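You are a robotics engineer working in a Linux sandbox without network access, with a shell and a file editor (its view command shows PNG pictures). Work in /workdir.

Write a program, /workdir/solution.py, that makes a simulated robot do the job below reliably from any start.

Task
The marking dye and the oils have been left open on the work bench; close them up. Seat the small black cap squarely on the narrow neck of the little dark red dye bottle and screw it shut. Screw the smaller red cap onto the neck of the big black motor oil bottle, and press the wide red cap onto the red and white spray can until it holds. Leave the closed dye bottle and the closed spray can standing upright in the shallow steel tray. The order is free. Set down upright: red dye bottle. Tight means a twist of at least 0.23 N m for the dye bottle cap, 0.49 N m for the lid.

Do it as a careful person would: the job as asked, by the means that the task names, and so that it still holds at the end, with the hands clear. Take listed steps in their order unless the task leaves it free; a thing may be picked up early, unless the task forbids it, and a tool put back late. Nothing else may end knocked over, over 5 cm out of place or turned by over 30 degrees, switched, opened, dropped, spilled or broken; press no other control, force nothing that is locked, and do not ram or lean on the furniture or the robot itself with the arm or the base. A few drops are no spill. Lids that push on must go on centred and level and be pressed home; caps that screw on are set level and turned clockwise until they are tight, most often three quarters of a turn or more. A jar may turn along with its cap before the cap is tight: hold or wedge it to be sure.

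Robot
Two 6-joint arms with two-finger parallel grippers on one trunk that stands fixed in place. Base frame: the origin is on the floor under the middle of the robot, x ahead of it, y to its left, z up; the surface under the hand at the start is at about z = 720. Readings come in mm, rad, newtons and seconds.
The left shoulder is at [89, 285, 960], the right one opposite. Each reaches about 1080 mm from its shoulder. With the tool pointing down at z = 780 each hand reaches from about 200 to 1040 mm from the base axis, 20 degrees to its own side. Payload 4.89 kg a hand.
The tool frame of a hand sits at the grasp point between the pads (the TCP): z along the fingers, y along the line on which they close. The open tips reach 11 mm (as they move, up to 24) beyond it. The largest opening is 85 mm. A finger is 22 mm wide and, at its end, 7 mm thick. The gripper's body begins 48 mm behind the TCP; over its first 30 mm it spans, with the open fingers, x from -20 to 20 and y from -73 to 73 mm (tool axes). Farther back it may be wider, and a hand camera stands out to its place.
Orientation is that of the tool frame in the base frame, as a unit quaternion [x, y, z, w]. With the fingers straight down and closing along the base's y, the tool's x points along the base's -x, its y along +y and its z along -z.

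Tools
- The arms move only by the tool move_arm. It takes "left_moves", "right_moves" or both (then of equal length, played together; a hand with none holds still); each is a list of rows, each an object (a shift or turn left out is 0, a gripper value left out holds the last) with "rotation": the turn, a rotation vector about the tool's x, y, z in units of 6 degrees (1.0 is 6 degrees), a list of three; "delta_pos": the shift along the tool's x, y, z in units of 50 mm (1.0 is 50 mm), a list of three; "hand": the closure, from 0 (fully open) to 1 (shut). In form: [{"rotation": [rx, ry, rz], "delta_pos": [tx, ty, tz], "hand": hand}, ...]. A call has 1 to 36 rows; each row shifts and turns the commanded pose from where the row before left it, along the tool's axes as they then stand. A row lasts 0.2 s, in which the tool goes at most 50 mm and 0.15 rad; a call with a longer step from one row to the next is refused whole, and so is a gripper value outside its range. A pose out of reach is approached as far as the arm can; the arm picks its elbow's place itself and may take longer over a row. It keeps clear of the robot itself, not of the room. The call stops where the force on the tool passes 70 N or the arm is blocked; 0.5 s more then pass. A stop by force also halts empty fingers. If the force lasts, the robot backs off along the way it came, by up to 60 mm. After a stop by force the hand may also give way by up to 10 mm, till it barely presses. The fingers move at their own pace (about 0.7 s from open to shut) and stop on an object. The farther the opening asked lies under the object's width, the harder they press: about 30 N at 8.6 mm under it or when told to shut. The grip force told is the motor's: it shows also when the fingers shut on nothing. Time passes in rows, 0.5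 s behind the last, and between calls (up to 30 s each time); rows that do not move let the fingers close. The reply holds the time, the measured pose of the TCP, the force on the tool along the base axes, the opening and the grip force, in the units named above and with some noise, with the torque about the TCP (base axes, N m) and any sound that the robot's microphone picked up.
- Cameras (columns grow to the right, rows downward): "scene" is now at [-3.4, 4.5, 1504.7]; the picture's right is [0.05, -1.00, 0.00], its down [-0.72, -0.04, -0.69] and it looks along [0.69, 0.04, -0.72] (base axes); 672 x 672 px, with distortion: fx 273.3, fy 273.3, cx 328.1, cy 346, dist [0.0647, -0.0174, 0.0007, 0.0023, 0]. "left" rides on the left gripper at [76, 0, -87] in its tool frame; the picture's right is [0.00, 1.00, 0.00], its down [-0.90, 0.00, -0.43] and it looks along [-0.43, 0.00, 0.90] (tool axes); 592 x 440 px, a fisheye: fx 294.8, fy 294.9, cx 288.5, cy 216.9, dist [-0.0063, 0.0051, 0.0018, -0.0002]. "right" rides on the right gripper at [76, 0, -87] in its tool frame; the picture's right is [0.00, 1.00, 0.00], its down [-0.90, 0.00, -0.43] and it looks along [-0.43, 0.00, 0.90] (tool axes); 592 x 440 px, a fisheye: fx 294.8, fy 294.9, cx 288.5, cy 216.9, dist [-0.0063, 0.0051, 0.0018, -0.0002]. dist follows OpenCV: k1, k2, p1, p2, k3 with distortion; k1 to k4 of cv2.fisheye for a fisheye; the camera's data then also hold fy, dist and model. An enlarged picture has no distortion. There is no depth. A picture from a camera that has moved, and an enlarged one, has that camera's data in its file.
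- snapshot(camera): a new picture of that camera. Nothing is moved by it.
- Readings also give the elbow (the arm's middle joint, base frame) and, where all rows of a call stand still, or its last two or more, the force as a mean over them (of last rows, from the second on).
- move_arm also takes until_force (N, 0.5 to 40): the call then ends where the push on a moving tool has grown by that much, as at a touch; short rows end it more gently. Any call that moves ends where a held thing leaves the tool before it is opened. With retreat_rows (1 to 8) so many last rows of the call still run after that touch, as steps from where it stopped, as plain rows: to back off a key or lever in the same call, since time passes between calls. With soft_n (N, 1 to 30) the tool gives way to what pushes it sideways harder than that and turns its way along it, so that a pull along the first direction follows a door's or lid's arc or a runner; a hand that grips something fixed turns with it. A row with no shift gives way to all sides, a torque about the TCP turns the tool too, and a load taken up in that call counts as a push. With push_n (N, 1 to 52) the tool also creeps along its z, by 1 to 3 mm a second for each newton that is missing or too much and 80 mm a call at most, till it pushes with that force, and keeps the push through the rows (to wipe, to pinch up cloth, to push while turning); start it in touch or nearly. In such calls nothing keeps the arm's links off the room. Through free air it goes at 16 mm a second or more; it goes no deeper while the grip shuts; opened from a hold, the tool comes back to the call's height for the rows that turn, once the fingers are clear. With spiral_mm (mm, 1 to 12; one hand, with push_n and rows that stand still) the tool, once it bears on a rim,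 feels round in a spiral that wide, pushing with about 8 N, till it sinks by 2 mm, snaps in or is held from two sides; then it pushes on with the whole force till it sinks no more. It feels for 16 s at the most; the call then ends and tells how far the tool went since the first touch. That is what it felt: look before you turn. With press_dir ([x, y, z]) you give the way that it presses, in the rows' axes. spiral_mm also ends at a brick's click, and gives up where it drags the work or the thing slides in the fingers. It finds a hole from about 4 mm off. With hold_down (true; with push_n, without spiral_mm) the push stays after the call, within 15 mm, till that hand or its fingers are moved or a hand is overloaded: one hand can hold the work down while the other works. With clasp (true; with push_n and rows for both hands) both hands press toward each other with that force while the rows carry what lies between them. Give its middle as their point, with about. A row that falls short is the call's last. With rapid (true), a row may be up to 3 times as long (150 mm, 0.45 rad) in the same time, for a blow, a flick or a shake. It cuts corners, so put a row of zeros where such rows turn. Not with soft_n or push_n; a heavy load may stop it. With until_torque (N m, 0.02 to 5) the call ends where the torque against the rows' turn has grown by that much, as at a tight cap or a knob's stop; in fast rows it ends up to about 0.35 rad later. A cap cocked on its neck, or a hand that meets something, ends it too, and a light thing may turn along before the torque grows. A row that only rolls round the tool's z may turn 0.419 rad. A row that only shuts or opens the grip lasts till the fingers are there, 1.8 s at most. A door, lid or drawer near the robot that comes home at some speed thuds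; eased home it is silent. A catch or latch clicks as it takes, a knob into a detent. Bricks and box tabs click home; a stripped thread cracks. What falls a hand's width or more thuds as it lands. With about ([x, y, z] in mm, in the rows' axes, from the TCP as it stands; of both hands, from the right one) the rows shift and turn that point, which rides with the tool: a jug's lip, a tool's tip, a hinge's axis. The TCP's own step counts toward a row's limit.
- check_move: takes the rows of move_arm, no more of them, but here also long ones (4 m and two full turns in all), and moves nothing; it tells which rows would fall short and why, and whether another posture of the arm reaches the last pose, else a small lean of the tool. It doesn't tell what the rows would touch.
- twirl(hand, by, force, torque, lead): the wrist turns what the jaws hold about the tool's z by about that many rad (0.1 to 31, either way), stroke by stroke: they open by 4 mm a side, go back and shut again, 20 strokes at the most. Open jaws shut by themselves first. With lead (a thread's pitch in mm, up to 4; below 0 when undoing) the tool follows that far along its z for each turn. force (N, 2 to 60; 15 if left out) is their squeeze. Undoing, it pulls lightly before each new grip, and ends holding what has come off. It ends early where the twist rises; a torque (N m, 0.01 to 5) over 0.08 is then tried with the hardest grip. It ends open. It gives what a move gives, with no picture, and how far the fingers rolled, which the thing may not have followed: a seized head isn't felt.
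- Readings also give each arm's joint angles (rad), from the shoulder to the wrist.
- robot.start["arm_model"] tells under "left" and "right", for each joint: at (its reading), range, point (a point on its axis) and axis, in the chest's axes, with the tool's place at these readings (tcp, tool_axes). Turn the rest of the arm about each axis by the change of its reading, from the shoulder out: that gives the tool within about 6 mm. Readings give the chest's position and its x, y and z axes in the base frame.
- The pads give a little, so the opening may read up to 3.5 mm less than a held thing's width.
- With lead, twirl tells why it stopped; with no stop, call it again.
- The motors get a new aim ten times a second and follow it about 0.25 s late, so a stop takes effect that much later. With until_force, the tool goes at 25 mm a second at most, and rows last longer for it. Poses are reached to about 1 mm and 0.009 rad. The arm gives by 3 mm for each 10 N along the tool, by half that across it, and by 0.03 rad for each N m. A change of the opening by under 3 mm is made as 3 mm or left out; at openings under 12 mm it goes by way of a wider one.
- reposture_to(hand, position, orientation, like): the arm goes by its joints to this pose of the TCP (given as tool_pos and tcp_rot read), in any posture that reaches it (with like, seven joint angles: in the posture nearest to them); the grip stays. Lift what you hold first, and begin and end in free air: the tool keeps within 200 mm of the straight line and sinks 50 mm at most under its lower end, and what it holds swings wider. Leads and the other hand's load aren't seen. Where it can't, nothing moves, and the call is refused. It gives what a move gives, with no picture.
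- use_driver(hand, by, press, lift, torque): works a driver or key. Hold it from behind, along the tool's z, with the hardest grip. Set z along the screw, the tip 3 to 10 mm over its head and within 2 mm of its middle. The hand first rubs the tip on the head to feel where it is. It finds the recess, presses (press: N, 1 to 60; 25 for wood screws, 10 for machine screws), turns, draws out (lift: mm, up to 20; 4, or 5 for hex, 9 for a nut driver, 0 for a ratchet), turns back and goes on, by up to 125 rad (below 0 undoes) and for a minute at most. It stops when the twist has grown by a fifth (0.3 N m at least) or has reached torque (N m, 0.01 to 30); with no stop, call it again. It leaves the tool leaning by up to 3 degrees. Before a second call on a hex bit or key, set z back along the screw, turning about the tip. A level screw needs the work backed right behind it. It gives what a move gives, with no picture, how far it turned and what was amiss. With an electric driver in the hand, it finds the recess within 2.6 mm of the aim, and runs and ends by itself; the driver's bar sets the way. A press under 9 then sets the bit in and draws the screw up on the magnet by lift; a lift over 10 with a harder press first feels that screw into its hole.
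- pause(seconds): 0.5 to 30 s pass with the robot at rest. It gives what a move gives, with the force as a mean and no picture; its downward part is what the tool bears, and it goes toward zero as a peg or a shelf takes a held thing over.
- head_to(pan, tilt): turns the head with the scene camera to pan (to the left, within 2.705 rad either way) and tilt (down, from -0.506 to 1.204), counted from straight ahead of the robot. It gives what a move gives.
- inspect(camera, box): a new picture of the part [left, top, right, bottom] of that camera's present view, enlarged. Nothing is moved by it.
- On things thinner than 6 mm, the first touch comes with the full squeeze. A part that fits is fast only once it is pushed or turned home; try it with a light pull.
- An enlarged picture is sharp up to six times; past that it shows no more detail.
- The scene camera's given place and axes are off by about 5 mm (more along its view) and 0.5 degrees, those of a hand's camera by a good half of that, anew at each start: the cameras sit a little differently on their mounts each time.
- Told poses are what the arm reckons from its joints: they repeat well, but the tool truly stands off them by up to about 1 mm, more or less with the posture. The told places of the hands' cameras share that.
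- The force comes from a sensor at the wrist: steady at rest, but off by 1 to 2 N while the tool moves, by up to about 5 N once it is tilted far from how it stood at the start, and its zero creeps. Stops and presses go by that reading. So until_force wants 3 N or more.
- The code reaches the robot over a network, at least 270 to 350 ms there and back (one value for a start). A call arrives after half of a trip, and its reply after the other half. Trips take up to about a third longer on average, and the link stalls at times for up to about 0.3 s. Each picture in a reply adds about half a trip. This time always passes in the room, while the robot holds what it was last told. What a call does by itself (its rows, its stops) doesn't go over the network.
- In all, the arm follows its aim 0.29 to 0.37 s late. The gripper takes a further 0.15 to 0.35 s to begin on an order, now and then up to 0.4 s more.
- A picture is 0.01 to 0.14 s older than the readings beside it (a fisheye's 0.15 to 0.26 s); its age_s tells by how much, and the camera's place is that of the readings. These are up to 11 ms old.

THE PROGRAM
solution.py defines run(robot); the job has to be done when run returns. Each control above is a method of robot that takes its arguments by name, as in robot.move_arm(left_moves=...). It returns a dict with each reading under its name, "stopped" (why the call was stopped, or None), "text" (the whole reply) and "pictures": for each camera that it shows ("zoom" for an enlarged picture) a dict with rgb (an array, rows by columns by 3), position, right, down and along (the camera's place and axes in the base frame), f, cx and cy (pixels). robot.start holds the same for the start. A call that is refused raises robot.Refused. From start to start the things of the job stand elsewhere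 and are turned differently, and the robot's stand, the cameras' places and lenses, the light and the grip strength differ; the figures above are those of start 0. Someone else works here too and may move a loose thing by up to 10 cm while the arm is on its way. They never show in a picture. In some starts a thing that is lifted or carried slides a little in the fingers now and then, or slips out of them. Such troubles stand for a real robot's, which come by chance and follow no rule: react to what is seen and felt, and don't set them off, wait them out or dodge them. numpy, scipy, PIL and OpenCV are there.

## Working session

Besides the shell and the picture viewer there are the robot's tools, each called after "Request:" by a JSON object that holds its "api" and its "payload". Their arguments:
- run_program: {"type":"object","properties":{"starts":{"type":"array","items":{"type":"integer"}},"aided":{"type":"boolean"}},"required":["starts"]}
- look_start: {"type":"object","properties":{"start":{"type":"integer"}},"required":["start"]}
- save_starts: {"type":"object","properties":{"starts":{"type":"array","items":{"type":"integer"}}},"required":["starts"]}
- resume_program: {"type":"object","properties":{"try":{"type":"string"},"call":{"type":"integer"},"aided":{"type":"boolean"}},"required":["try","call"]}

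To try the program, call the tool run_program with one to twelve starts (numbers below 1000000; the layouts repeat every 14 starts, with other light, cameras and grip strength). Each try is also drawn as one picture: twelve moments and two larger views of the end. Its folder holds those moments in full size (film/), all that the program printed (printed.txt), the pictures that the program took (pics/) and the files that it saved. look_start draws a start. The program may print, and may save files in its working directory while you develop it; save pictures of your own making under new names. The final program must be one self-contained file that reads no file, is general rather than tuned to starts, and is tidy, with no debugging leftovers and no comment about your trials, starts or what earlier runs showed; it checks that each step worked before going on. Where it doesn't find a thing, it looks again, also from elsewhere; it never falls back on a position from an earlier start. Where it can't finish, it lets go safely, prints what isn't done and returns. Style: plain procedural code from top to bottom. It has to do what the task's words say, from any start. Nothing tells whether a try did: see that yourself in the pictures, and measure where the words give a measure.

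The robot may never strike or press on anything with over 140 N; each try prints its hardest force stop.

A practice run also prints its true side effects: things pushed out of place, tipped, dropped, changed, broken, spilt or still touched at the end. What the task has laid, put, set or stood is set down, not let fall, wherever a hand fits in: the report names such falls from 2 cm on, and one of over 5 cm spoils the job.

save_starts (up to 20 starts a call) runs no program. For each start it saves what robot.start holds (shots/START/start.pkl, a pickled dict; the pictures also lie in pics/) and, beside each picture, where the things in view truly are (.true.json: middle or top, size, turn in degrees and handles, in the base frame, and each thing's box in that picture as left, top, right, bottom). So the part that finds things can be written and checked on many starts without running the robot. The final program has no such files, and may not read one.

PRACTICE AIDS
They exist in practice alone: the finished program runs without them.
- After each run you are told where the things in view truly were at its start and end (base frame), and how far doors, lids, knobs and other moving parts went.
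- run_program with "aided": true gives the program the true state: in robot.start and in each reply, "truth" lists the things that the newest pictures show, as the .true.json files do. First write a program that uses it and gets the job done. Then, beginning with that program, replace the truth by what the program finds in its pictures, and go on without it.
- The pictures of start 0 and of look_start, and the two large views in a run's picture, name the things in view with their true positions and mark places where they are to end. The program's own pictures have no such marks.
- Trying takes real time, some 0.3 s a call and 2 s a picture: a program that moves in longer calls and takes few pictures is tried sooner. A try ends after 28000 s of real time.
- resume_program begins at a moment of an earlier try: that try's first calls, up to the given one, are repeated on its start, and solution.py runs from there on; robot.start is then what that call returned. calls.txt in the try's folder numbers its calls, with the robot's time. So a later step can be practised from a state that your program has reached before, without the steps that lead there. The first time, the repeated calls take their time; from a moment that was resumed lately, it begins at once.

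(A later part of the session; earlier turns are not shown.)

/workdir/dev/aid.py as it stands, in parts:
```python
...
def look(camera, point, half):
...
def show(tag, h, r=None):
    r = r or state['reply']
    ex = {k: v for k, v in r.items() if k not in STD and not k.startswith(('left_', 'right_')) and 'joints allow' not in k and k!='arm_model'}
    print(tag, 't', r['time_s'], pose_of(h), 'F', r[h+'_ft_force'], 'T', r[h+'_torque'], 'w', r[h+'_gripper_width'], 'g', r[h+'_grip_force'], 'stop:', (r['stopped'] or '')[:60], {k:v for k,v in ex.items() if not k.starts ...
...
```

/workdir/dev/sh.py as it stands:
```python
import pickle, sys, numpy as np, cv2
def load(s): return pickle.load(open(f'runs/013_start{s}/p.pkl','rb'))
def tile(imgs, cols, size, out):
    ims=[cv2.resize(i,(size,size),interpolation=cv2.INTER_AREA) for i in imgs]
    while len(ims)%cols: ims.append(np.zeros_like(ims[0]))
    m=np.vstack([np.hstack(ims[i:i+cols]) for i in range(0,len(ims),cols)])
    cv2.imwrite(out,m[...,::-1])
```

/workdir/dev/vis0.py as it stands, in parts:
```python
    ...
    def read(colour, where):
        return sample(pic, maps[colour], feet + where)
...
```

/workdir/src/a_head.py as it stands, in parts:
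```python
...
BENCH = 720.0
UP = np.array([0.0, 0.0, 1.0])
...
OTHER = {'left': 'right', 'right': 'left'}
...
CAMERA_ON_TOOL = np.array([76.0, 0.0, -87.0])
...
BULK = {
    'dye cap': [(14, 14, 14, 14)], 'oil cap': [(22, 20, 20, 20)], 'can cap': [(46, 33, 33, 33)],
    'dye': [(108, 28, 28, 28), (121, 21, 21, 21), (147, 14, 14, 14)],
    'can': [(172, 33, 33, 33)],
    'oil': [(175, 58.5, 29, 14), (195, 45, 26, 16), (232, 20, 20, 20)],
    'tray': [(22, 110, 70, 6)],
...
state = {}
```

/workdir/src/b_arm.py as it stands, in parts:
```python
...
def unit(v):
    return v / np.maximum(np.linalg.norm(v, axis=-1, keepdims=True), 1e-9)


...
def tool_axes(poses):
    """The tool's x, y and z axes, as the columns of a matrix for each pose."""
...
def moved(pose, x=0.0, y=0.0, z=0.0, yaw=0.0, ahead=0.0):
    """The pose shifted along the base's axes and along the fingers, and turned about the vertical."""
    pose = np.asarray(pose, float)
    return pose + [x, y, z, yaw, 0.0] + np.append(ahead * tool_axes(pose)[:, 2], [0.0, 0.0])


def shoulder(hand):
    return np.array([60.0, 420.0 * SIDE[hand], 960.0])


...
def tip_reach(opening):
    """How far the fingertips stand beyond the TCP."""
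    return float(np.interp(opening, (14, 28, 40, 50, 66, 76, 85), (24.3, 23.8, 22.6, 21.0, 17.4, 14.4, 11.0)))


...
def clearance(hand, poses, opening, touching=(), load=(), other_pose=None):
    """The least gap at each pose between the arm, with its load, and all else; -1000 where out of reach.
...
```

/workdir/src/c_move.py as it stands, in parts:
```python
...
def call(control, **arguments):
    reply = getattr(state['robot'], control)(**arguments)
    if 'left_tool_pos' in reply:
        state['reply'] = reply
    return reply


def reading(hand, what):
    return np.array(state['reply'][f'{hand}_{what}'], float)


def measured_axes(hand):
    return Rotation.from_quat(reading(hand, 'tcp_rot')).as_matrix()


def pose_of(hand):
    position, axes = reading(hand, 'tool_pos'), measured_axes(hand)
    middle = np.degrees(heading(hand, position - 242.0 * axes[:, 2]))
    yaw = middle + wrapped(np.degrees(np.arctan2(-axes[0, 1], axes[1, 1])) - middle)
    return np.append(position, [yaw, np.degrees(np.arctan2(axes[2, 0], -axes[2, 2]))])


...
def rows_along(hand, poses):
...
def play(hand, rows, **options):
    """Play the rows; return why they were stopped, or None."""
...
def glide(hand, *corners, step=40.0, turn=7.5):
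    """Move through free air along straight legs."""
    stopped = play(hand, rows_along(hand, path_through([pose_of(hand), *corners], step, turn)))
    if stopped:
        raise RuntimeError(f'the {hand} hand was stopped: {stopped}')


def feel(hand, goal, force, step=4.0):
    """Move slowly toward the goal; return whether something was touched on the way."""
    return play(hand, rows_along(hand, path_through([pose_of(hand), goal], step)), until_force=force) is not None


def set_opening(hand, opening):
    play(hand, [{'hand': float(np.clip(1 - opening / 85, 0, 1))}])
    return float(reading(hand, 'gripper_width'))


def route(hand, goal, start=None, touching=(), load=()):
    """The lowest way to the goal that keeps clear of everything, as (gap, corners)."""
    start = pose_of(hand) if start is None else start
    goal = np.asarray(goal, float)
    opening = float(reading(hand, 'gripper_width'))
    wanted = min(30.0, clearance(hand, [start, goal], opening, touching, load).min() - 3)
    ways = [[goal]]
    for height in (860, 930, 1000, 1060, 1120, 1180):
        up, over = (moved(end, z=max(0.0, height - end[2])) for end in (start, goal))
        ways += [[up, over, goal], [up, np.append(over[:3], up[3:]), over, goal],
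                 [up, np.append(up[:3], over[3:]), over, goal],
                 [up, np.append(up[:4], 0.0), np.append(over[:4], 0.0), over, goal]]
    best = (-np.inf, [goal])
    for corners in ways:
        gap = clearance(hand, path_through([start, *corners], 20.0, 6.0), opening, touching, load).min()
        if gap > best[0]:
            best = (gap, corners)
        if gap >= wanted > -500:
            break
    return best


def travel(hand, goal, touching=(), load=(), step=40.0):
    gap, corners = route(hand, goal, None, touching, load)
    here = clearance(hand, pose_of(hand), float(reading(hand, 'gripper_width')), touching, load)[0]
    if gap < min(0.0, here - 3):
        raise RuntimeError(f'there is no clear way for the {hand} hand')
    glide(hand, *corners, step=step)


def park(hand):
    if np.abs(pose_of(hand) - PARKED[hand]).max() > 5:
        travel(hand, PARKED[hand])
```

```bash
cd /workdir && grep -v above runs/014_start5/printed.txt | sed 's/stopped in row/row/; s/(right hand): the force on the tool change//' | cut -c1-190 | head -88
```

```text
{'dye': array([352., 244.,  35.]), 'tray': array([847., 251., -81.]), 'oil': array([428.,  49.,  75.]), 'can': array([ 422., -363.,  -84.]), 'dye cap': array([328., 150., -90.])}
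   true dye cap ([328.0, 150.0, 727.0], -90.0, 0, [720.0, 734.0])
grip dye cap t 20.7 [327.8  149.8  744.9   30.02  -0.2 ] F [-0.6, 0.0, -0.2] T [-0.01, -0.07, 0.0] w 27.7 g 41.3 stop:  {}
   true dye cap ([352.0, 244.0, 896.0], -90.0, 0, [889.0, 903.0])
   true dye ([352.0, 244.0, 789.0], 35.0, 0, [720.0, 859.0])
  off 5.0 t 31.1 [355.1  247.4  884.    29.91  -0.11] F [0.1, 0.1, 1.2] T [-0.02, 0.0, 0.01] w 27.7 g 41.5 stop: row 5 d {}
  rest t 32.4 [355.   247.3  884.1   29.91  -0.11] F [0.0, 0.1, 1.0] T [-0.01, 0.01, 0.01] w 27.7 g 41.6 stop:  {}
   true dye cap ([355.0, 247.0, 866.0], -90.0, 0, [859.0, 873.0])
   true dye ([352.0, 244.0, 789.0], 35.0, 0, [720.0, 859.0])
   true dye cap ([356.0, 247.0, 896.0], -90.0, 1, [888.0, 903.0])
   true dye ([352.0, 244.0, 789.0], 35.0, 0, [720.0, 859.0])
  off 3.5 t 39.5 [354.1  246.6  883.9   30.38  -0.11] F [0.1, 0.1, 1.4] T [-0.01, 0.01, 0.01] w 27.7 g 41.7 stop: row 5 d {}
  rest t 40.8 [354.   246.6  884.    30.38  -0.11] F [-0.2, 0.1, 0.8] T [-0.02, -0.02, 0.01] w 27.7 g 41.7 stop:  {}
   true dye cap ([354.0, 247.0, 866.0], -90.0, 0, [859.0, 873.0])
   true dye ([352.0, 244.0, 789.0], 35.0, 0, [720.0, 859.0])
   true dye cap ([354.0, 247.0, 895.0], -90.0, 0, [888.0, 903.0])
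   true dye ([352.0, 244.0, 789.0], 35.0, 0, [720.0, 859.0])
  off 2.5 t 47.9 [354.5  245.9  883.8   29.91  -0.14] F [0.0, 0.5, 0.5] T [-0.06, 0.0, 0.01] w 27.7 g 41.9 stop: row 5 d {}
  rest t 49.2 [354.4  245.9  883.8   29.91  -0.14] F [-0.3, 0.2, 0.4] T [-0.02, -0.02, 0.01] w 27.7 g 42.0 stop:  {}
   true dye cap ([355.0, 246.0, 866.0], -90.0, 0, [859.0, 873.0])
   true dye ([352.0, 244.0, 789.0], 35.0, 0, [720.0, 859.0])
   true dye cap ([354.0, 246.0, 895.0], -90.0, 1, [888.0, 902.0])
   true dye ([352.0, 244.0, 789.0], 35.0, 0, [720.0, 859.0])
  off 1.5 t 56.7 [352.5  244.5  876.4   29.91  -0.25] F [-0.5, -0.7, 0.9] T [0.01, -0.05, 0.0] w 27.7 g 41.7 stop: row 7 d {}
  rest t 58.0 [352.4  244.6  876.5   29.91  -0.22] F [-0.4, -0.7, 0.7] T [0.03, -0.06, 0.0] w 27.7 g 41.5 stop:  {}
   true dye cap ([353.0, 245.0, 859.0], -90.0, 0, [852.0, 866.0])
   true dye ([353.0, 245.0, 790.0], 35.0, 0, [720.0, 859.0])
   true dye cap ([354.0, 246.0, 895.0], -90.0, 1, [888.0, 902.0])
   true dye ([353.0, 245.0, 826.0], 36.0, 1, [756.0, 896.0])
  off 0.0 t 65.8 [353.2  244.8  876.6   29.91  -0.25] F [-0.4, 0.1, -2.3] T [-0.04, -0.03, 0.01] w 27.7 g 41.6 stop: row 7 d {}
  rest t 67.1 [353.3  245.   876.8   29.91  -0.25] F [-0.2, 0.1, -2.5] T [-0.04, -0.01, 0.01] w 27.7 g 41.4 stop:  {}
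   true dye cap ([354.0, 245.0, 859.0], -90.0, 0, [852.0, 866.0])
   true dye ([354.0, 245.0, 790.0], 35.0, 0, [720.0, 859.0])
  turn t 69.5 [353.   245.2  876.2   -0.23  -0.34] F [0.5, -0.8, 3.3] T [-0.04, 0.01, 0.03] w 27.7 g 41.4 stop:  {}
  turn t 71.4 [353.2  245.6  875.6  -30.16  -0.24] F [-0.7, 0.2, 2.7] T [-0.07, 0.04, 0.01] w 27.7 g 41.9 stop:  {}
  turn t 73.3 [353.2  245.   875.5  -60.1   -0.24] F [-0.3, -0.3, 2.9] T [-0.1, 0.08, 0.02] w 27.7 g 42.4 stop:  {}
   true dye cap ([353.0, 245.0, 858.0], 180.0, 0, [851.0, 865.0])
   true dye ([353.0, 245.0, 789.0], 15.0, 0, [720.0, 859.0])
   true dye cap ([353.0, 245.0, 858.0], 180.0, 0, [851.0, 865.0])
   true dye ([353.0, 245.0, 789.0], 15.0, 0, [720.0, 859.0])
   true oil cap ([298.0, 50.0, 731.0], -90.0, 0, [720.0, 742.0])
grip oil cap t 90.2 [298.3   49.2  746.1   15.06  -0.16] F [-0.6, 0.6, 1.7] T [-0.07, -0.05, 0.0] w 39.2 g 42.1 stop:  {}
   true oil cap ([428.0, 48.0, 986.0], -88.0, 0, [975.0, 997.0])
   true oil ([428.0, 49.0, 831.0], 75.0, 0, [720.0, 943.0])
  off 5.0 t 101.5 [431.1   52.6  967.    14.95  -0.08] F [-0.6, -0.2, 0.2] T [0.04, -0.05, 0.0] w 38.9 g 42.3 stop: row 6 d {}
  rest t 102.8 [431.2   52.7  967.    14.95  -0.08] F [-1.0, -0.3, -0.3] T [0.04, -0.11, 0.01] w 38.9 g 41.7 stop:  {}
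   true oil cap ([431.0, 53.0, 954.0], -88.0, 0, [943.0, 965.0])
   true oil ([428.0, 49.0, 831.0], 75.0, 0, [720.0, 943.0])
   true oil cap ([431.0, 53.0, 986.0], -88.0, 1, [975.0, 997.0])
   true oil ([428.0, 49.0, 831.0], 75.0, 0, [720.0, 943.0])
  off 3.5 t 109.9 [430.3   50.4  966.9   15.06  -0.1 ] F [-0.4, -0.3, 1.3] T [0.03, 0.02, 0.0] w 38.9 g 41.7 stop: row 6 d {}
  rest t 111.3 [430.3   50.5  966.9   15.06  -0.1 ] F [-0.2, 0.0, 0.5] T [-0.01, 0.0, 0.0] w 38.9 g 41.7 stop:  {}
   true oil cap ([430.0, 51.0, 954.0], -88.0, 0, [943.0, 965.0])
   true oil ([428.0, 49.0, 831.0], 75.0, 0, [720.0, 943.0])
   true oil cap ([430.0, 52.0, 986.0], -88.0, 0, [975.0, 997.0])
   true oil ([428.0, 49.0, 831.0], 75.0, 0, [720.0, 943.0])
  off 2.5 t 118.5 [429.4   50.4  967.    15.06  -0.23] F [-0.1, 0.4, 0.2] T [-0.05, 0.01, 0.01] w 38.9 g 41.6 stop: row 6 d {}
  rest t 119.8 [429.5   50.4  967.    15.06  -0.21] F [-0.2, 0.2, 0.4] T [-0.04, 0.01, 0.01] w 38.9 g 42.2 stop:  {}
   true oil cap ([429.0, 50.0, 954.0], -88.0, 0, [943.0, 965.0])
   true oil ([428.0, 49.0, 831.0], 75.0, 0, [720.0, 943.0])
   true oil cap ([429.0, 51.0, 986.0], -89.0, 0, [975.0, 997.0])
   true oil ([428.0, 49.0, 831.0], 75.0, 0, [720.0, 943.0])
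  off 1.5 t 127.0 [428.6   50.6  966.9   14.95  -0.34] F [0.1, 0.4, 0.2] T [-0.04, 0.05, 0.01] w 38.9 g 42.0 stop: row 6 d {}
  rest t 128.3 [428.6   50.6  966.9   14.95  -0.34] F [0.3, 0.0, -0.2] T [-0.01, 0.07, 0.01] w 38.9 g 42.1 stop:  {}
   true oil cap ([428.0, 50.0, 954.0], -88.0, 0, [943.0, 965.0])
   true oil ([428.0, 49.0, 831.0], 75.0, 0, [720.0, 943.0])
   true oil cap ([429.0, 50.0, 986.0], -88.0, 0, [975.0, 998.0])
   true oil ([428.0, 49.0, 831.0], 75.0, 0, [720.0, 943.0])
  off 0.0 t 136.3 [427.5   48.4  951.5   14.82  -0.1 ] F [-1.1, -1.1, 0.9] T [0.01, -0.08, -0.01] w 38.9 g 41.8 stop: row 9 d {}
  rest t 137.7 [427.5   48.5  951.5   14.82  -0.1 ] F [-0.9, -1.0, 0.0] T [0.02, -0.06, 0.01] w 38.9 g 42.0 stop:  {}
   true oil cap ([427.0, 48.0, 939.0], -88.0, 0, [927.0, 950.0])
   true oil ([427.0, 48.0, 832.0], 75.0, 0, [720.0, 943.0])
  turn t 140.0 [427.1   49.6  951.2  -15.06  -0.08] F [-1.4, -1.1, 4.0] T [-0.05, -0.02, 0.04] w 38.9 g 41.8 stop:  {}
  turn t 142.0 [427.2   49.6  950.9  -45.03  -0.06] F [-0.9, 1.9, 4.6] T [-0.16, 0.1, 0.04] w 38.9 g 42.0 stop:  {}
  turn t 143.9 [427.9   49.5  950.2  -75.05  -0.16] F [-1.6, -1.0, 4.7] T [-0.08, -0.04, 0.03] w 38.9 g 42.0 stop:  {}
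   true oil cap ([428.0, 50.0, 938.0], -178.0, 0, [927.0, 949.0])
   true oil ([428.0, 50.0, 832.0], 70.0, 0, [720.0, 943.0])
   true oil cap ([428.0, 50.0, 938.0], -178.0, 0, [927.0, 949.0])
   true oil ([428.0, 50.0, 831.0], 70.0, 0, [720.0, 943.0])
   true can cap ([308.0, -90.0, 743.0], -90.0, 0, [720.0, 765.0])
grip can cap t 163.5 [308.2  -89.4  751.5   14.93  -0.01] F [-0.7, -1.0, 3.9] T [0.07, -0.01, 0.0] w 57.7 g 38.4 stop:  {}
   true can cap ([422.0, -362.0, 933.0], -89.0, 0, [910.0, 956.0])
   true can ([422.0, -363.0, 801.0], -84.0, 0, [720.0, 881.0])
  off 5.0 t 176.3 [ 424.9  -359.9   882.9    14.82   -0.13] F [-0.5, 0.0, -0.6] T [-0.09, 0.01, -0.01] w 65.2 g 41.6 stop: row 13  {}
  rest t 177.6 [ 424.9  -359.9   883.2    14.82   -0.13] F [-0.7, 0.0, -0.5] T [-0.09, 0.0, 0.0] w 65.2 g 41.8 stop:  {}
   true can cap ([425.0, -360.0, 876.0], -89.0, 0, [853.0, 899.0])
   true can ([424.0, -361.0, 801.0], -83.0, 1, [720.0, 882.0])
   true can cap ([425.0, -359.0, 935.0], -89.0, 0, [912.0, 958.0])
```

```bash
cd /workdir
python3 - <<'E'
import re
s=open('src/c_move.py').read()
s=s.replace("""                 [up, np.append(up[:3], over[3:]), over, goal],
                 [up, np.append(up[:4], 0.0), np.append(over[:4], 0.0), over, goal]]
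""","""                 [up, np.append(up[:3], over[3:]), over, goal]]
        if not len(load):
            ways.append([up, np.append(up[:4], 0.0), np.append(over[:4], 0.0), over, goal])
""")
open('src/c_move.py','w').write(s)
E
cat > src/f_job.py <<'E'


# ---------------------------------------------------------------- choosing poses

def fan(point, tilts, offset=(0.0, 0.0, 0.0)):
    """Poses from all round and at each tilt that have the point at that offset in the tool's axes."""
    poses = np.array([[*point, yaw, tilt] for tilt in tilts for yaw in range(-260, 261, 10)], float)
    poses[:, :3] -= tool_axes(poses) @ np.asarray(offset, float)
    return poses


def backed(poses, by):
    return poses - by * np.concatenate([tool_axes(poses)[..., 2], 0 * poses[..., 3:]], axis=-1)


def merit(hand, stages, opening, touching=(), load=()):
    """The least gap over the stages of each way to do a thing; more than ROOMY is no better."""
    return np.minimum(ROOMY, np.min([clearance(hand, poses, opening, touching, load) for poses in stages], axis=0))


def choose(hand, stages, gaps, cost, touching=(), load=()):
    """The stages of the roomiest way whose first stage the hand can get to."""
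    order = [k for k in np.argsort(cost - gaps) if gaps[k] > TIGHT_GAP]
    for k in order[:6] + order[6:60:6]:
        if route(hand, stages[0][k], None, touching, load)[0] > 0:
            return [poses[k] for poses in stages]
    raise RuntimeError(f'the {hand} hand has no room')


def foot_of(name, height=0.0):
    return np.array([*state['places'][name][:2], BENCH + height])


def pose_with(grip, foot, yaw):
    """The pose that brings the foot of the gripped thing to that point."""
    pose = np.array([*foot, yaw, grip['tilt']])
    pose[:3] -= tool_axes(pose) @ grip['foot']
    return pose


def foot_in(hand, grip):
    return reading(hand, 'tool_pos') + measured_axes(hand) @ grip['foot']


def grip_on(hand, name, foot):
    """How the hand holds the thing: its foot and the balls that cover it, in the tool's axes."""
    axes, radius = measured_axes(hand), WIDTH[name] / 2
    local = axes.T @ (foot - reading(hand, 'tool_pos'))
    local[1] = 0.0
    heights = np.linspace(radius * 0.6, max(BULK[name][-1][0] - radius * 0.6, radius * 0.6), 5)
    return {'name': name, 'foot': local, 'tilt': pose_of(hand)[4],
            'load': [(*(local + height * axes[2]), radius + 2) for height in heights]}


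def settle(hand, pose):
    """Go the last short way to the pose and correct what is left over."""
    for _ in range(3):
        if np.linalg.norm(pose_of(hand)[:2] - pose[:2]) < 0.3 and abs(pose_of(hand)[2] - pose[2]) < 1:
            break
        glide(hand, pose, step=15.0)


def close_on(hand, name):
    set_opening(hand, 0)
    call('pause', seconds=0.5)
    return -5 < float(reading(hand, 'gripper_width')) - WIDTH[name] < 3


# ---------------------------------------------------------------- the caps

def cap_grasps(hand, cap):
    opening = min(85.0, WIDTH[cap] + 20)
    ways = [fan(foot_of(cap, TIP_HEIGHT[cap] + 7 + 10 * abs(np.sin(np.radians(tilt)))), [tilt],
                (0, 0, tip_reach(WIDTH[cap]) - 7)) for tilt in (0, -7, 7, -14, 14, -22, 22, -30, 30)]
    poses = np.vstack(ways)
    stages = [poses + [0, 0, 70, 0, 0], poses + [0, 0, 35, 0, 0], poses]
    return stages, merit(hand, stages, opening, [cap]), opening


def pick_cap(hand, cap):
    locate(hand, cap)
    stages, gaps, opening = cap_grasps(hand, cap)
    set_opening(hand, opening)
    cost = 0.6 * np.abs(stages[0][:, 4]) + 0.02 * np.abs(stages[0][:, 3] - pose_of(hand)[3])
    above, _, grasp = choose(hand, stages, gaps, cost, [cap])
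    travel(hand, above)
    glide(hand, moved(grasp, z=HEIGHT[cap] + 4), step=20.0)
    if feel(hand, grasp, 6.0) and pose_of(hand)[2] > grasp[2] + 2.5 or not close_on(hand, cap):
        set_opening(hand, opening)
        glide(hand, above)
        return None
    grip = grip_on(hand, cap, foot_of(cap))
    del state['places'][cap]
    glide(hand, above, step=20.0)
    debug('picked', hand, grip)
    return grip


def turning_room(hand, grip, foot, vessel, opening):
    """Yaws in steps of 5 degrees, with the clear clockwise turn that is left from each."""
    yaws = np.arange(-260.0, 261.0, 5.0)
    gaps = clearance(hand, [pose_with(grip, foot, yaw) for yaw in yaws], opening, [vessel])
    room = np.zeros(len(yaws))
    for k in range(1, len(yaws)):
        room[k] = room[k - 1] + 5 if min(gaps[k - 1], gaps[k]) > 10 else 0
    return yaws, gaps, room


def seat_cap(hand, grip, vessel):
    """Lower the cap on the vessel until it drops over the neck; return whether it did."""
    locate(hand, vessel, grip)
    rim, seated = foot_of(vessel, HEIGHT[vessel]), BENCH + SEATED[vessel]
    yaws, gaps, room = turning_room(hand, grip, np.append(rim[:2], seated), vessel, WIDTH[grip['name']])
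    poses = np.array([pose_with(grip, rim + 35 * UP, yaw) for yaw in yaws])
    cost = 0.02 * np.abs(yaws - pose_of(hand)[3]) - (vessel in TIGHT) * 0.06 * np.minimum(room, 290)
    gaps = np.minimum(gaps, merit(hand, [poses], WIDTH[grip['name']], [vessel]))
    above, = choose(hand, [poses], gaps, cost, (), grip['load'])
    travel(hand, above, load=grip['load'])
    debug('above', hand, grip)
    ring = [(np.cos(a), np.sin(a), 0.0) for a in np.radians([0, 180, 60, 240, 120, 300])]
    for offset in np.vstack([np.zeros(3), 1.7 * np.array(ring)]):
        settle(hand, pose_with(grip, rim + offset + 5 * UP, above[3]))
        feel(hand, pose_with(grip, np.append((rim + offset)[:2], seated - 6), above[3]), 4.0, step=3.0)
        debug('touch', hand, grip)
        if abs(foot_in(hand, grip)[2] - seated) < 3.5:
            return True
        glide(hand, moved(pose_of(hand), z=5))
    glide(hand, above)
    return False


def side_grasps(hand, name, height, tilts):
    """Ways to take a bottle or the can by its body, with their gaps."""
    if name == 'oil':
        yaws = state['places'][name][2] + np.arange(-360.0, 361.0, 180.0)
        poses = np.array([[*foot_of(name, z), yaw, tilt] for yaw in yaws for tilt in tilts for z in height])
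        poses[:, :2] -= 36.0 * unit(tool_axes(poses)[:, :2, 2])
    else:
        poses = np.vstack([fan(foot_of(name, z), tilts, (0, 0, 5)) for z in height])
    stages = [backed(poses, 75.0), backed(poses, 38.0), poses]
    return stages, merit(hand, stages, 85.0, [name])


def take_hold(hand, name, stages, gaps, cost):
    set_opening(hand, 85)
    before, _, grasp = choose(hand, stages, gaps, cost)
    travel(hand, before)
    if feel(hand, grasp, 6.0, step=5.0) or not close_on(hand, name):
        let_go(hand, 85, before)
        return None
    return before


def let_go(hand, opening, then):
    set_opening(hand, opening)
    glide(hand, then, step=20.0)


def twist_on(hand, grip):
    """The torque about the cap's axis, at rest."""
    call('pause', seconds=0.6)
    lever = -measured_axes(hand) @ grip['foot'] / 1000
    return float(reading(hand, 'torque')[2] + np.cross(lever, reading(hand, 'ft_force'))[2])


def turn_cap(hand, grip, by, pace, torque):
    pose, foot = pose_of(hand), foot_in(hand, grip)
    yaws = np.linspace(pose[3], pose[3] - by, int(np.ceil(by / pace)) + 1)[1:]
    rows = rows_along(hand, np.array([pose_with(grip, foot, yaw) for yaw in yaws]))
    return play(hand, rows, until_torque=torque, push_n=5.0, press_dir=(-measured_axes(hand)[2]).tolist())


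def screw_tight(hand, grip, vessel):
    helper, cap = OTHER[hand], grip['name']
    state['places'][vessel][:2] = foot_in(hand, grip)[:2]
    slack = twist_on(hand, grip)
    stages, gaps = side_grasps(helper, vessel, *HOLDS[vessel])
    before = take_hold(helper, vessel, stages, gaps, 0.01 * np.abs(stages[0][:, 3] - pose_of(helper)[3]))
    debug('holding', helper, None)
    twist, turned = 0.0, 0.0
    for _ in range(40):
        yaws, _, room = turning_room(hand, grip, foot_in(hand, grip), vessel, WIDTH[cap] + 12)
        start = pose_of(hand)[3]
        left = room[np.searchsorted(yaws, start) - 1]
        if left < 10:
            foot = foot_in(hand, grip)
            set_opening(hand, WIDTH[cap] + 12)
            k = np.searchsorted(yaws, start) + 2
            while k + 1 < len(yaws) and room[k + 1] > room[k]:
                k += 1
            play(hand, rows_along(hand, np.array([pose_with(grip, foot, yaw) for yaw in np.linspace(start, yaws[k], int((yaws[k] - start) / 7) + 2)[1:]])))
            close_on(hand, cap)
            twist = 0.0
            continue
        if twist < 0.1:
            turn_cap(hand, grip, left, 6.0, 0.08)
        else:
            turn_cap(hand, grip, min(left, 6), 2.0, 0.5)
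        turned += start - pose_of(hand)[3]
        twist = twist_on(hand, grip) - slack
        debug('turned %.0f twist %.3f left %.0f' % (turned, twist, left), hand, grip)
        if twist > STRIP * TIGHT[vessel]:
            break
    let_go(hand, WIDTH[cap] + 20, moved(pose_of(hand), z=50))
    let_go(helper, 85, before)
    park(helper)


def press_home(hand, grip):
    reply = call('move_arm', **{f'{hand}_moves': [{}] * 10}, push_n=24.0, press_dir=(-measured_axes(hand)[2]).tolist())
    debug('pressed', hand, grip)
    glide(hand, moved(pose_of(hand), z=7), step=5.0)
    debug('eased', hand, grip)
    let_go(hand, 85, moved(pose_of(hand), z=60))


# ---------------------------------------------------------------- the tray

def stand_in_tray(hand, name, end):
    locate(hand, name)
    stages, gaps = side_grasps(hand, name, *CARRIES[name])
    tray = state['places']['tray']
    along = np.array([np.cos(np.radians(tray[2])), np.sin(np.radians(tray[2])), 0.0])
    along *= np.sign(along @ (foot_of('tray') - shoulder(hand)))
    spot = foot_of('tray') + 48.0 * end * along
    before = take_hold(hand, name, stages, gaps, 0.01 * np.abs(stages[0][:, 3] - pose_of(hand)[3]))
    grip = grip_on(hand, name, foot_of(name))
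    del state['places'][name]
    glide(hand, moved(pose_of(hand), z=50), step=15.0)
    debug('lifted', hand, grip)
    poses = np.array([pose_with(grip, spot, yaw) for yaw in range(-260, 261, 10)])
    stages = [poses + [0, 0, 60, 0, 0], poses, backed(poses, 38.0), backed(poses, 75.0)]
    gaps = merit(hand, stages, 85.0, ['tray'])
    above, down, _, _ = choose(hand, stages, gaps, 0.02 * np.abs(poses[:, 3] - pose_of(hand)[3]), (), grip['load'])
    travel(hand, above, load=grip['load'], step=30.0)
    debug('over tray', hand, grip)
    feel(hand, moved(down, z=-8), 5.0)
    debug('down', hand, grip)
    state['places'][name] = np.array([*foot_in(hand, grip)[:2], 0.0])
    let_go(hand, 85, backed(pose_of(hand), 75.0))


def run(robot):
    begin(robot)
    for vessel in ('can', 'oil', 'dye'):
        hand = 'right'
        grip = pick_cap(hand, vessel + ' cap')
        if seat_cap(hand, grip, vessel):
            if vessel == 'can':
                press_home(hand, grip)
            else:
                screw_tight(hand, grip, vessel)
    park('right')
    stand_in_tray('left', 'can', 1)
    stand_in_tray('left', 'dye', -1)
    park('left')
E
cat > dev/aid2.py <<'E'
WIDTH = {'dye cap': 28, 'oil cap': 40, 'can cap': 66, 'dye': 56, 'oil': 58, 'can': 66}
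HEIGHT = {'dye cap': 14, 'oil cap': 22, 'can cap': 46, 'dye': 139, 'oil': 223, 'can': 162}
TIP_HEIGHT = {'dye cap': 1.0, 'oil cap': 3.0, 'can cap': 14.0}
SEATED = {'dye': 132.0, 'oil': 207.5, 'can': 131.0}
TIGHT = {'dye': 0.23, 'oil': 0.49}
HOLDS = {'dye': ((70, 88), (-70, 70, 80, 90)), 'oil': ((90, 120, 145), (-80, -65, -50, 50, 65, 80))}
CARRIES = {'dye': ((85,), (-60,)), 'can': ((108,), (-68,))}
ROOMY, TIGHT_GAP, STRIP = 25.0, 3.0, 1.4
def locate(hand, name, grip=None):
    load = grip['load'] if grip else ()
    for i in range(2):
        top = foot_of(name, HEIGHT[name])
        if grip:
            poses = np.array([pose_with(grip, top + 60 * UP, yaw) for yaw in range(-260, 261, 10)])
        else:
            poses = np.vstack([fan(top + h * UP, [0], CAMERA_ON_TOOL) for h in (170, 250, 340)])
        gaps = merit(hand, [poses], float(reading(hand, 'gripper_width')), (), load)
        pose, = choose(hand, [poses], gaps, 0.02 * np.abs(poses[:, 3] - pose_of(hand)[3]) + 0.05 * poses[:, 2], (), load)
        travel(hand, pose, load=load)
        old = dict(state['places'])
        look(hand, top, 0.3)
        for n in old:
            if np.linalg.norm(old[n][:2] - state['places'][n][:2]) > 4: print('MOVED', n, old[n], state['places'][n])
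        if np.linalg.norm(old[name][:2] - state['places'][name][:2]) < 10: break
def debug(tag, hand, grip):
    show(tag, hand)
    if grip and tag in ('picked', 'above', 'lifted', 'over tray', 'down'):
        r = state['reply']
        look(hand, foot_in(hand, grip), 0.4); state['places'].pop(grip['name'], None)
        t = state['true'].get(grip['name'])
        if t: print('     held err', np.array([*t['centre'][:2], t['foot_top_z'][0]]) - foot_in(hand, grip), 'tilt', t['tilt'])
begin0 = begin
def begin(robot):
    begin0(robot)
    for x, y in ((260, -100), (330, 80), (400, -50)):
        if all(n in state['places'] for n in WIDTH): break
        travel('right', (x + 60, y, 1030, 20, 0)); look('right', (x, y, 720), 0.6)
    print(state['places'])
E
cat src/a_head.py src/b_arm.py src/c_move.py dev/aid.py dev/aid2.py src/f_job.py | sed 's/STRIP = 25.0, 3.0, 1.4/STRIP = 25.0, 3.0, 5/' > solution.py
```

```text
(no output)
```

Request:
{"api": "run_program", "payload": {"starts": [5], "aided": true}}

```text
start 5: the program crashed; ended at 35 s after 19 calls; force stops 0; side effects: none; picture: runs/015_start5/film.png
truly, at the start (base frame, mm): marking dye bottle middle [352.0, 244.0, 789.0], turned 35.0 degrees; steel parts tray middle [847.0, 251.0, 731.0], turned -81.0 degrees; motor oil bottle middle [428.0, 49.0, 831.0], turned 75.0 degrees; penetrating oil can middle [422.0, -363.0, 801.0], turned -84.0 degrees; bench scale tare button middle [522.0, 185.0, 739.0], slid to -0.0 (shut 0.0, open 2.0); bench scale middle [608.0, 240.0, 729.0], turned -90.0 degrees; steel tee bracket middle [565.0, -280.0, 757.0], turned -86.0 degrees; steel pipe foot middle [690.0, -150.0, 759.0], turned -90.0 degrees; dye bottle cap middle [328.0, 150.0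, 727.0], turned -90.0 degrees; wire brush middle [633.0, 65.0, 740.0], turned 0.0 degrees; pliers middle [650.0, -23.0, 728.0], turned 5.0 degrees
truly, at the end (base frame, mm): marking dye bottle middle [352.0, 244.0, 789.0], turned 35.0 degrees; steel parts tray middle [847.0, 251.0, 731.0], turned -81.0 degrees; motor oil bottle middle [428.0, 49.0, 831.0], turned 75.0 degrees; penetrating oil can middle [422.0, -363.0, 801.0], turned -84.0 degrees; steel tee bracket middle [565.0, -280.0, 757.0], turned -86.0 degrees; earth magnet middle [698.0, -426.0, 755.0], turned -115.0 degrees; steel base plate middle [695.0, -285.0, 736.0], turned -93.0 degrees; steel pipe foot middle [690.0, -150.0, 759.0], turned -90.0 degrees; drive wheel middle [700.0, -665.0, 850.0], turned to 0.0 degrees (shut 0.0, open 360.0); torch trigger middle [494.0, -706.0, 735.0], slid to -0.0 (shut 0.0, open 5.0); lid middle [308.0, -90.0, 743.0], turned -90.0 degrees; angle iron offcut middle [825.0, -350.0, 735.0], turned -96.0 degrees; welding torch middle [485.0, -686.0, 735.0], turned -90.0 degrees; steel lug middle [810.0, -180.0, 735.0], turned -75.0 degrees; bench grinder start button middle [622.0, -749.0, 765.0], slid to -0.0 (shut 0.0, open 5.0); quench pot middle [835.0, -575.0, 773.0], turned -90.0 degrees
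truly, parts that move: bench scale tare button slides from 0 (shut) to 2 (open) mm: -0 at the start, -0 to -0 on the way, -0 at the end; drive wheel turns from 0 (shut) to 360 (open) degrees: 0 at the start, 0 to 0 on the way, 0 at the end; torch trigger slides from 0 (shut) to 5 (open) mm: -0 at the start, -0 to -0 on the way, -0 at the end; bench grinder start button slides from 0 (shut) to 5 (open) mm: -0 at the start, -0 to -0 on the way, -0 at the end
{'dye': array([352., 244.,  35.]), 'tray': array([847., 251., -81.]), 'oil': array([428.,  49.,  75.]), 'can': array([ 422., -363.,  -84.]), 'dye cap': array([328., 150., -90.]), 'can cap': array([308., -90., -90.]), 'oil cap': array([298.,  50., -90.])}
Traceback (most recent call last):
  File "solution.py", line 608, in run
    if seat_cap(hand, grip, vessel):
       ~~~~~~~~^^^^^^^^^^^^^^^^^^^^
  File "solution.py", line 473, in seat_cap
    yaws, gaps, room = turning_room(hand, grip, np.append(rim[:2], seated), vessel, WIDTH[grip['name']])
                                                                                          ~~~~^^^^^^^^
TypeError: 'NoneType' object is not subscriptable
```

```bash
cd /workdir && cat runs/015_start5/calls.txt | cut -c1-220 | tail -12; ls runs/015_start5/film
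```

```text
8 13.5 s move_arm
9 13.8 s inspect
10 15.4 s move_arm
11 17.4 s move_arm
12 19.1 s move_arm
13 23.0 s move_arm
14 25.1 s move_arm
15 26.4 s pause
16 28.1 s move_arm
17 29.8 s move_arm
18 34.0 s move_arm
19 34.3 s inspect
00_0s.png
01_5s.png
02_5s.png
03_7s.png
04_14s.png
05_14s.png
06_19s.png
07_19s.png
08_25s.png
09_34s.png
10_34s.png
11_35s.png
```

```bash
cd /workdir && python3 -c "
exec(open('dev/sh.py').read())
d=pickle.load(open('runs/014_start5/p.pkl','rb')); print(list(d))
tile([d[k]['rgb'] for k in ('can cap_over','can cap_grip','can cap_hover','can cap_done','oil cap_grip','oil cap_hover','dye cap_grip','dye cap_hover')],4,440,'dev/a.png')
"
```

```text
['dye cap_over', 'dye cap_grip', 'dye cap_hover', 'dye cap_5.0', 'dye cap_3.5', 'dye cap_2.5', 'dye cap_1.5', 'dye cap_0.0', 'dye cap_done', 'oil cap_over', 'oil cap_grip', 'oil cap_hover', 'oil cap_5.0', 'oil cap_3.5', 'oil cap_2.5', 'oil cap_1.5', 'oil cap_0.0', 'oil cap_done', 'can cap_over', 'can cap_grip', 'can cap_hover', 'can cap_5.0', 'can cap_3.5', 'can cap_2.5', 'can cap_1.5', 'can cap_0.0', 'can cap_done']
```

View /workdir/dev/a.png

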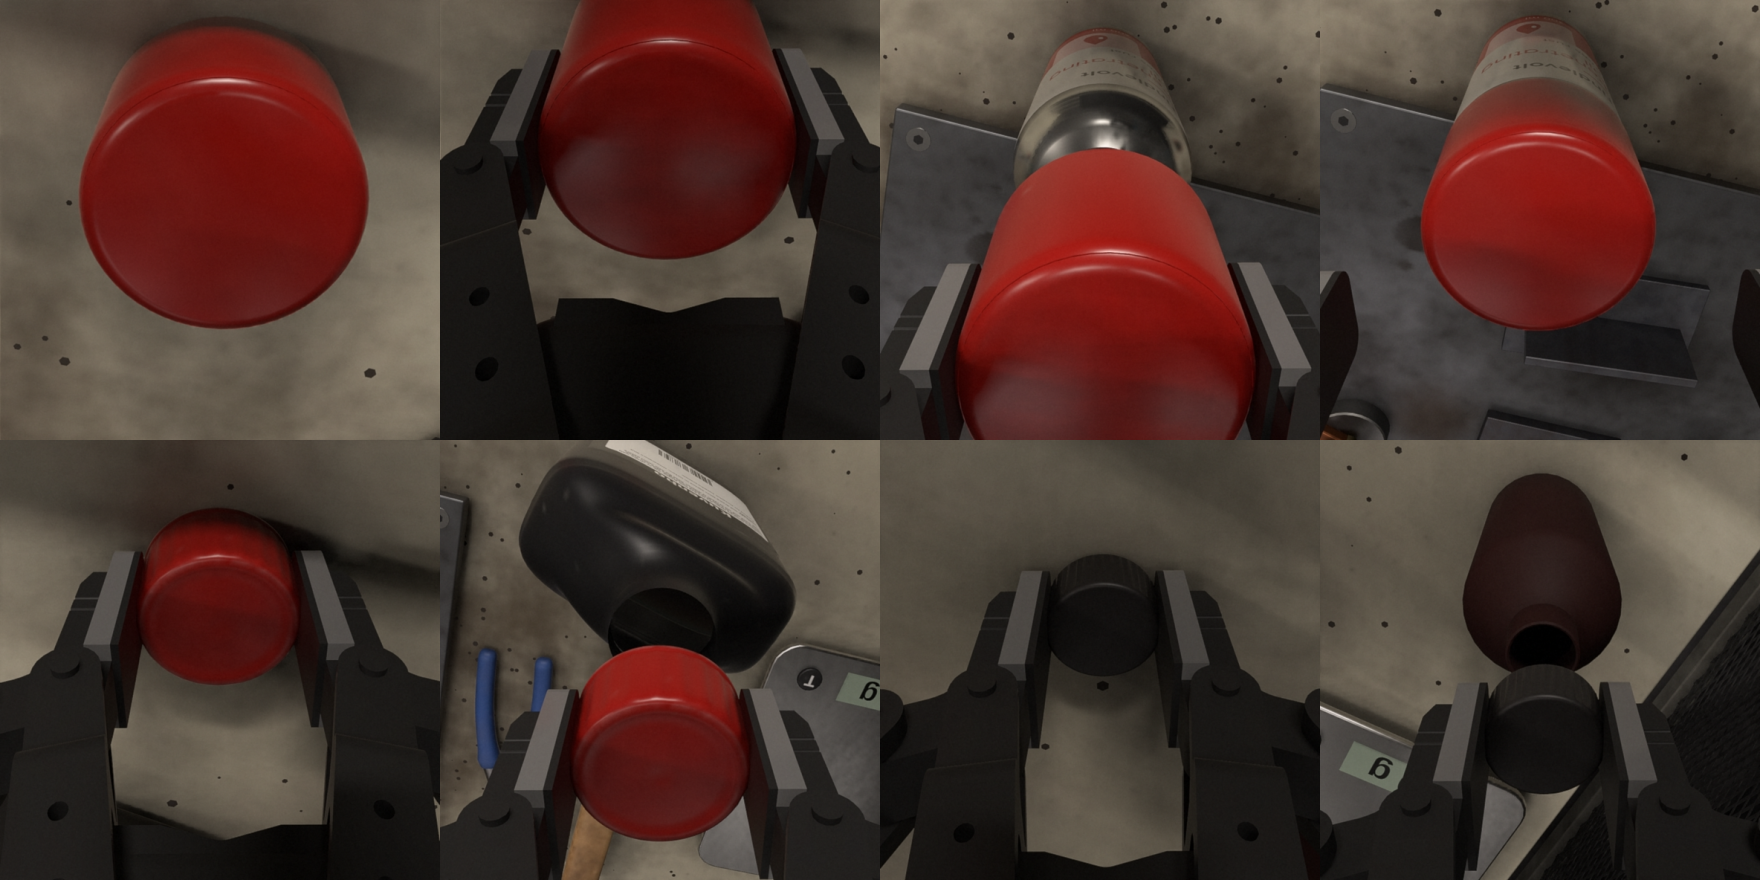

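```bash
cd /workdir && python3 - <<'E'
s=open('src/f_job.py').read()
s=s.replace("""    return -5 < float(reading(hand, 'gripper_width')) - WIDTH[name] < 3""","""    debug('closed', hand, None)
    return -10 < float(reading(hand, 'gripper_width')) - WIDTH[name] < 3""")
open('src/f_job.py','w').write(s)
E
cat src/a_head.py src/b_arm.py src/c_move.py dev/aid.py dev/aid2.py src/f_job.py | sed 's/STRIP = 25.0, 3.0, 1.4/STRIP = 25.0, 3.0, 5/' > solution.py
```

```text
(no output)
```

Request:
{"api": "run_program", "payload": {"starts": [5], "aided": true}}

```text
start 5: the program crashed; ended at 427 s after 250 calls; force stops 0; side effects: red flask is still touched; picture: runs/016_start5/film.png
truly, at the start (base frame, mm): marking dye bottle middle [352.0, 244.0, 789.0], turned 35.0 degrees; steel parts tray middle [847.0, 251.0, 731.0], turned -81.0 degrees; motor oil bottle middle [428.0, 49.0, 831.0], turned 75.0 degrees; penetrating oil can middle [422.0, -363.0, 801.0], turned -84.0 degrees; bench scale tare button middle [522.0, 185.0, 739.0], slid to -0.0 (shut 0.0, open 2.0); bench scale middle [608.0, 240.0, 729.0], turned -90.0 degrees; steel tee bracket middle [565.0, -280.0, 757.0], turned -86.0 degrees; steel pipe foot middle [690.0, -150.0, 759.0], turned -90.0 degrees; dye bottle cap middle [328.0, 150.0, 727.0], turned -90.0 degrees; wire brush middle [633.0, 65.0, 740.0], turned 0.0 degrees; pliers middle [650.0, -23.0, 728.0], turned 5.0 degrees
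truly, at the end (base frame, mm): marking dye bottle middle [352.0, 245.0, 789.0], turned 36.0 degrees; steel parts tray middle [847.0, 251.0, 731.0], turned -81.0 degrees; motor oil bottle middle [426.0, 49.0, 831.0], turned 72.0 degrees; penetrating oil can middle [422.0, -363.0, 801.0], turned -83.0 degrees; dye bottle cap middle [352.0, 245.0, 856.0], turned -104.0 degrees; bench scale tare button middle [522.0, 185.0, 739.0], slid to -0.0 (shut 0.0, open 2.0); lid middle [426.0, 49.0, 935.0], turned -108.0 degrees; bench scale middle [608.0, 240.0, 729.0], turned -90.0 degrees; wire brush middle [633.0, 65.0, 740.0], turned 0.0 degrees; pliers middle [650.0, -23.0, 728.0], turned 5.0 degrees
truly, parts that move: bench scale tare button slides from 0 (shut) to 2 (open) mm: -0 at the start, -0 to -0 on the way, -0 at the end; torch trigger slides from 0 (shut) to 5 (open) mm: -0 at the start, -0 to -0 on the way, -0 at the end; drive wheel turns from 0 (shut) to 360 (open) degrees: 0 at the start, 0 to 0 on the way, 0 at the end; bench grinder start button slides from 0 (shut) to 5 (open) mm: -0 at the start, -0 to -0 on the way, -0 at the end
35 t 396.2 [350.6  244.   867.6  193.79   6.78] F [-0.4, 0.8, -0.2] T [-0.09, 0.0, -0.05] w 27.2 g 41.9 stop:  {}
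turned 235 twist -0.060 left 35 t 399.0 [350.5  244.1  867.6  191.15   6.78] F [-0.2, 0.5, -0.1] T [-0.08, 0.06, -0.06] w 27.2 g 42.1 stop:  {}
turned 239 twist -0.050 left 35 t 401.6 [350.5  244.3  867.6  187.58   6.77] F [0.0, 0.4, 0.0] T [-0.13, 0.06, -0.05] w 27.2 g 42.0 stop:  {}
turned 242 twist -0.038 left 30 t 404.3 [350.4  244.4  867.6  184.14   6.88] F [0.1, -0.9, 0.4] T [-0.01, 0.0, -0.04] w 27.2 g 41.9 stop:  {}
turned 246 twist -0.098 left 25 t 407.0 [350.4  244.5  867.6  180.81   6.77] F [0.3, -1.1, 0.3] T [-0.02, 0.07, -0.1] w 27.2 g 41.6 stop:  {}
turned 247 twist -0.169 left 25 t 409.6 [350.4  244.5  867.6  179.78   6.77] F [0.0, -0.4, 0.2] T [-0.08, -0.03, -0.17] w 27.2 g 41.8 stop:  {}
turned 248 twist -0.188 left 20 t 412.3 [350.4  244.5  867.6  178.63   6.77] F [0.0, -1.0, 0.2] T [0.01, 0.0, -0.19] w 27.2 g 42.0 stop:  {}
turned 249 twist -0.190 left 20 t 414.9 [350.4  244.7  867.6  177.25   6.77] F [-0.4, 0.2, -0.6] T [-0.05, 0.0, -0.19] w 27.2 g 41.9 stop:  {}
turned 251 twist -0.239 left 20 t 417.6 [350.3  244.9  867.6  175.53   6.77] F [0.0, 0.0, -0.1] T [-0.01, 0.01, -0.24] w 27.2 g 42.0 stop:  {}
turned 253 twist -0.279 left 15 t 420.3 [350.2  245.   867.7  173.69   6.66] F [-0.6, -0.2, -0.5] T [-0.01, -0.03, -0.28] w 27.2 g 41.2 stop:  {}
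turned 255 twist -0.289 left 10 t 422.9 [350.   245.1  867.7  171.85   6.89] F [0.0, 0.1, -0.2] T [-0.02, -0.03, -0.29] w 27.2 g 41.1 stop:  {}
Traceback (most recent call last):
  File "solution.py", line 613, in run
    screw_tight(hand, grip, vessel)
    ~~~~~~~~~~~^^^^^^^^^^^^^^^^^^^^
  File "solution.py", line 565, in screw_tight
    let_go(hand, WIDTH[cap] + 20, moved(pose_of(hand), z=50))
    ~~~~~~^^^^^^^^^^^^^^^^^^^^^^^^^^^^^^^^^^^^^^^^^^^^^^^^^^^
  File "solution.py", line 517, in let_go
    glide(hand, then, step=20.0)
    ~~~~~^^^^^^^^^^^^^^^^^^^^^^^
  File "solution.py", line 230, in glide
    stopped = play(hand, rows_along(hand, path_through([pose_of(hand), *corners], step, turn)))
  File "solution.py", line 222, in play
    raise RuntimeError(f'the {hand} hand could not get where it was sent')
RuntimeError: the right hand could not get where it was sent
```

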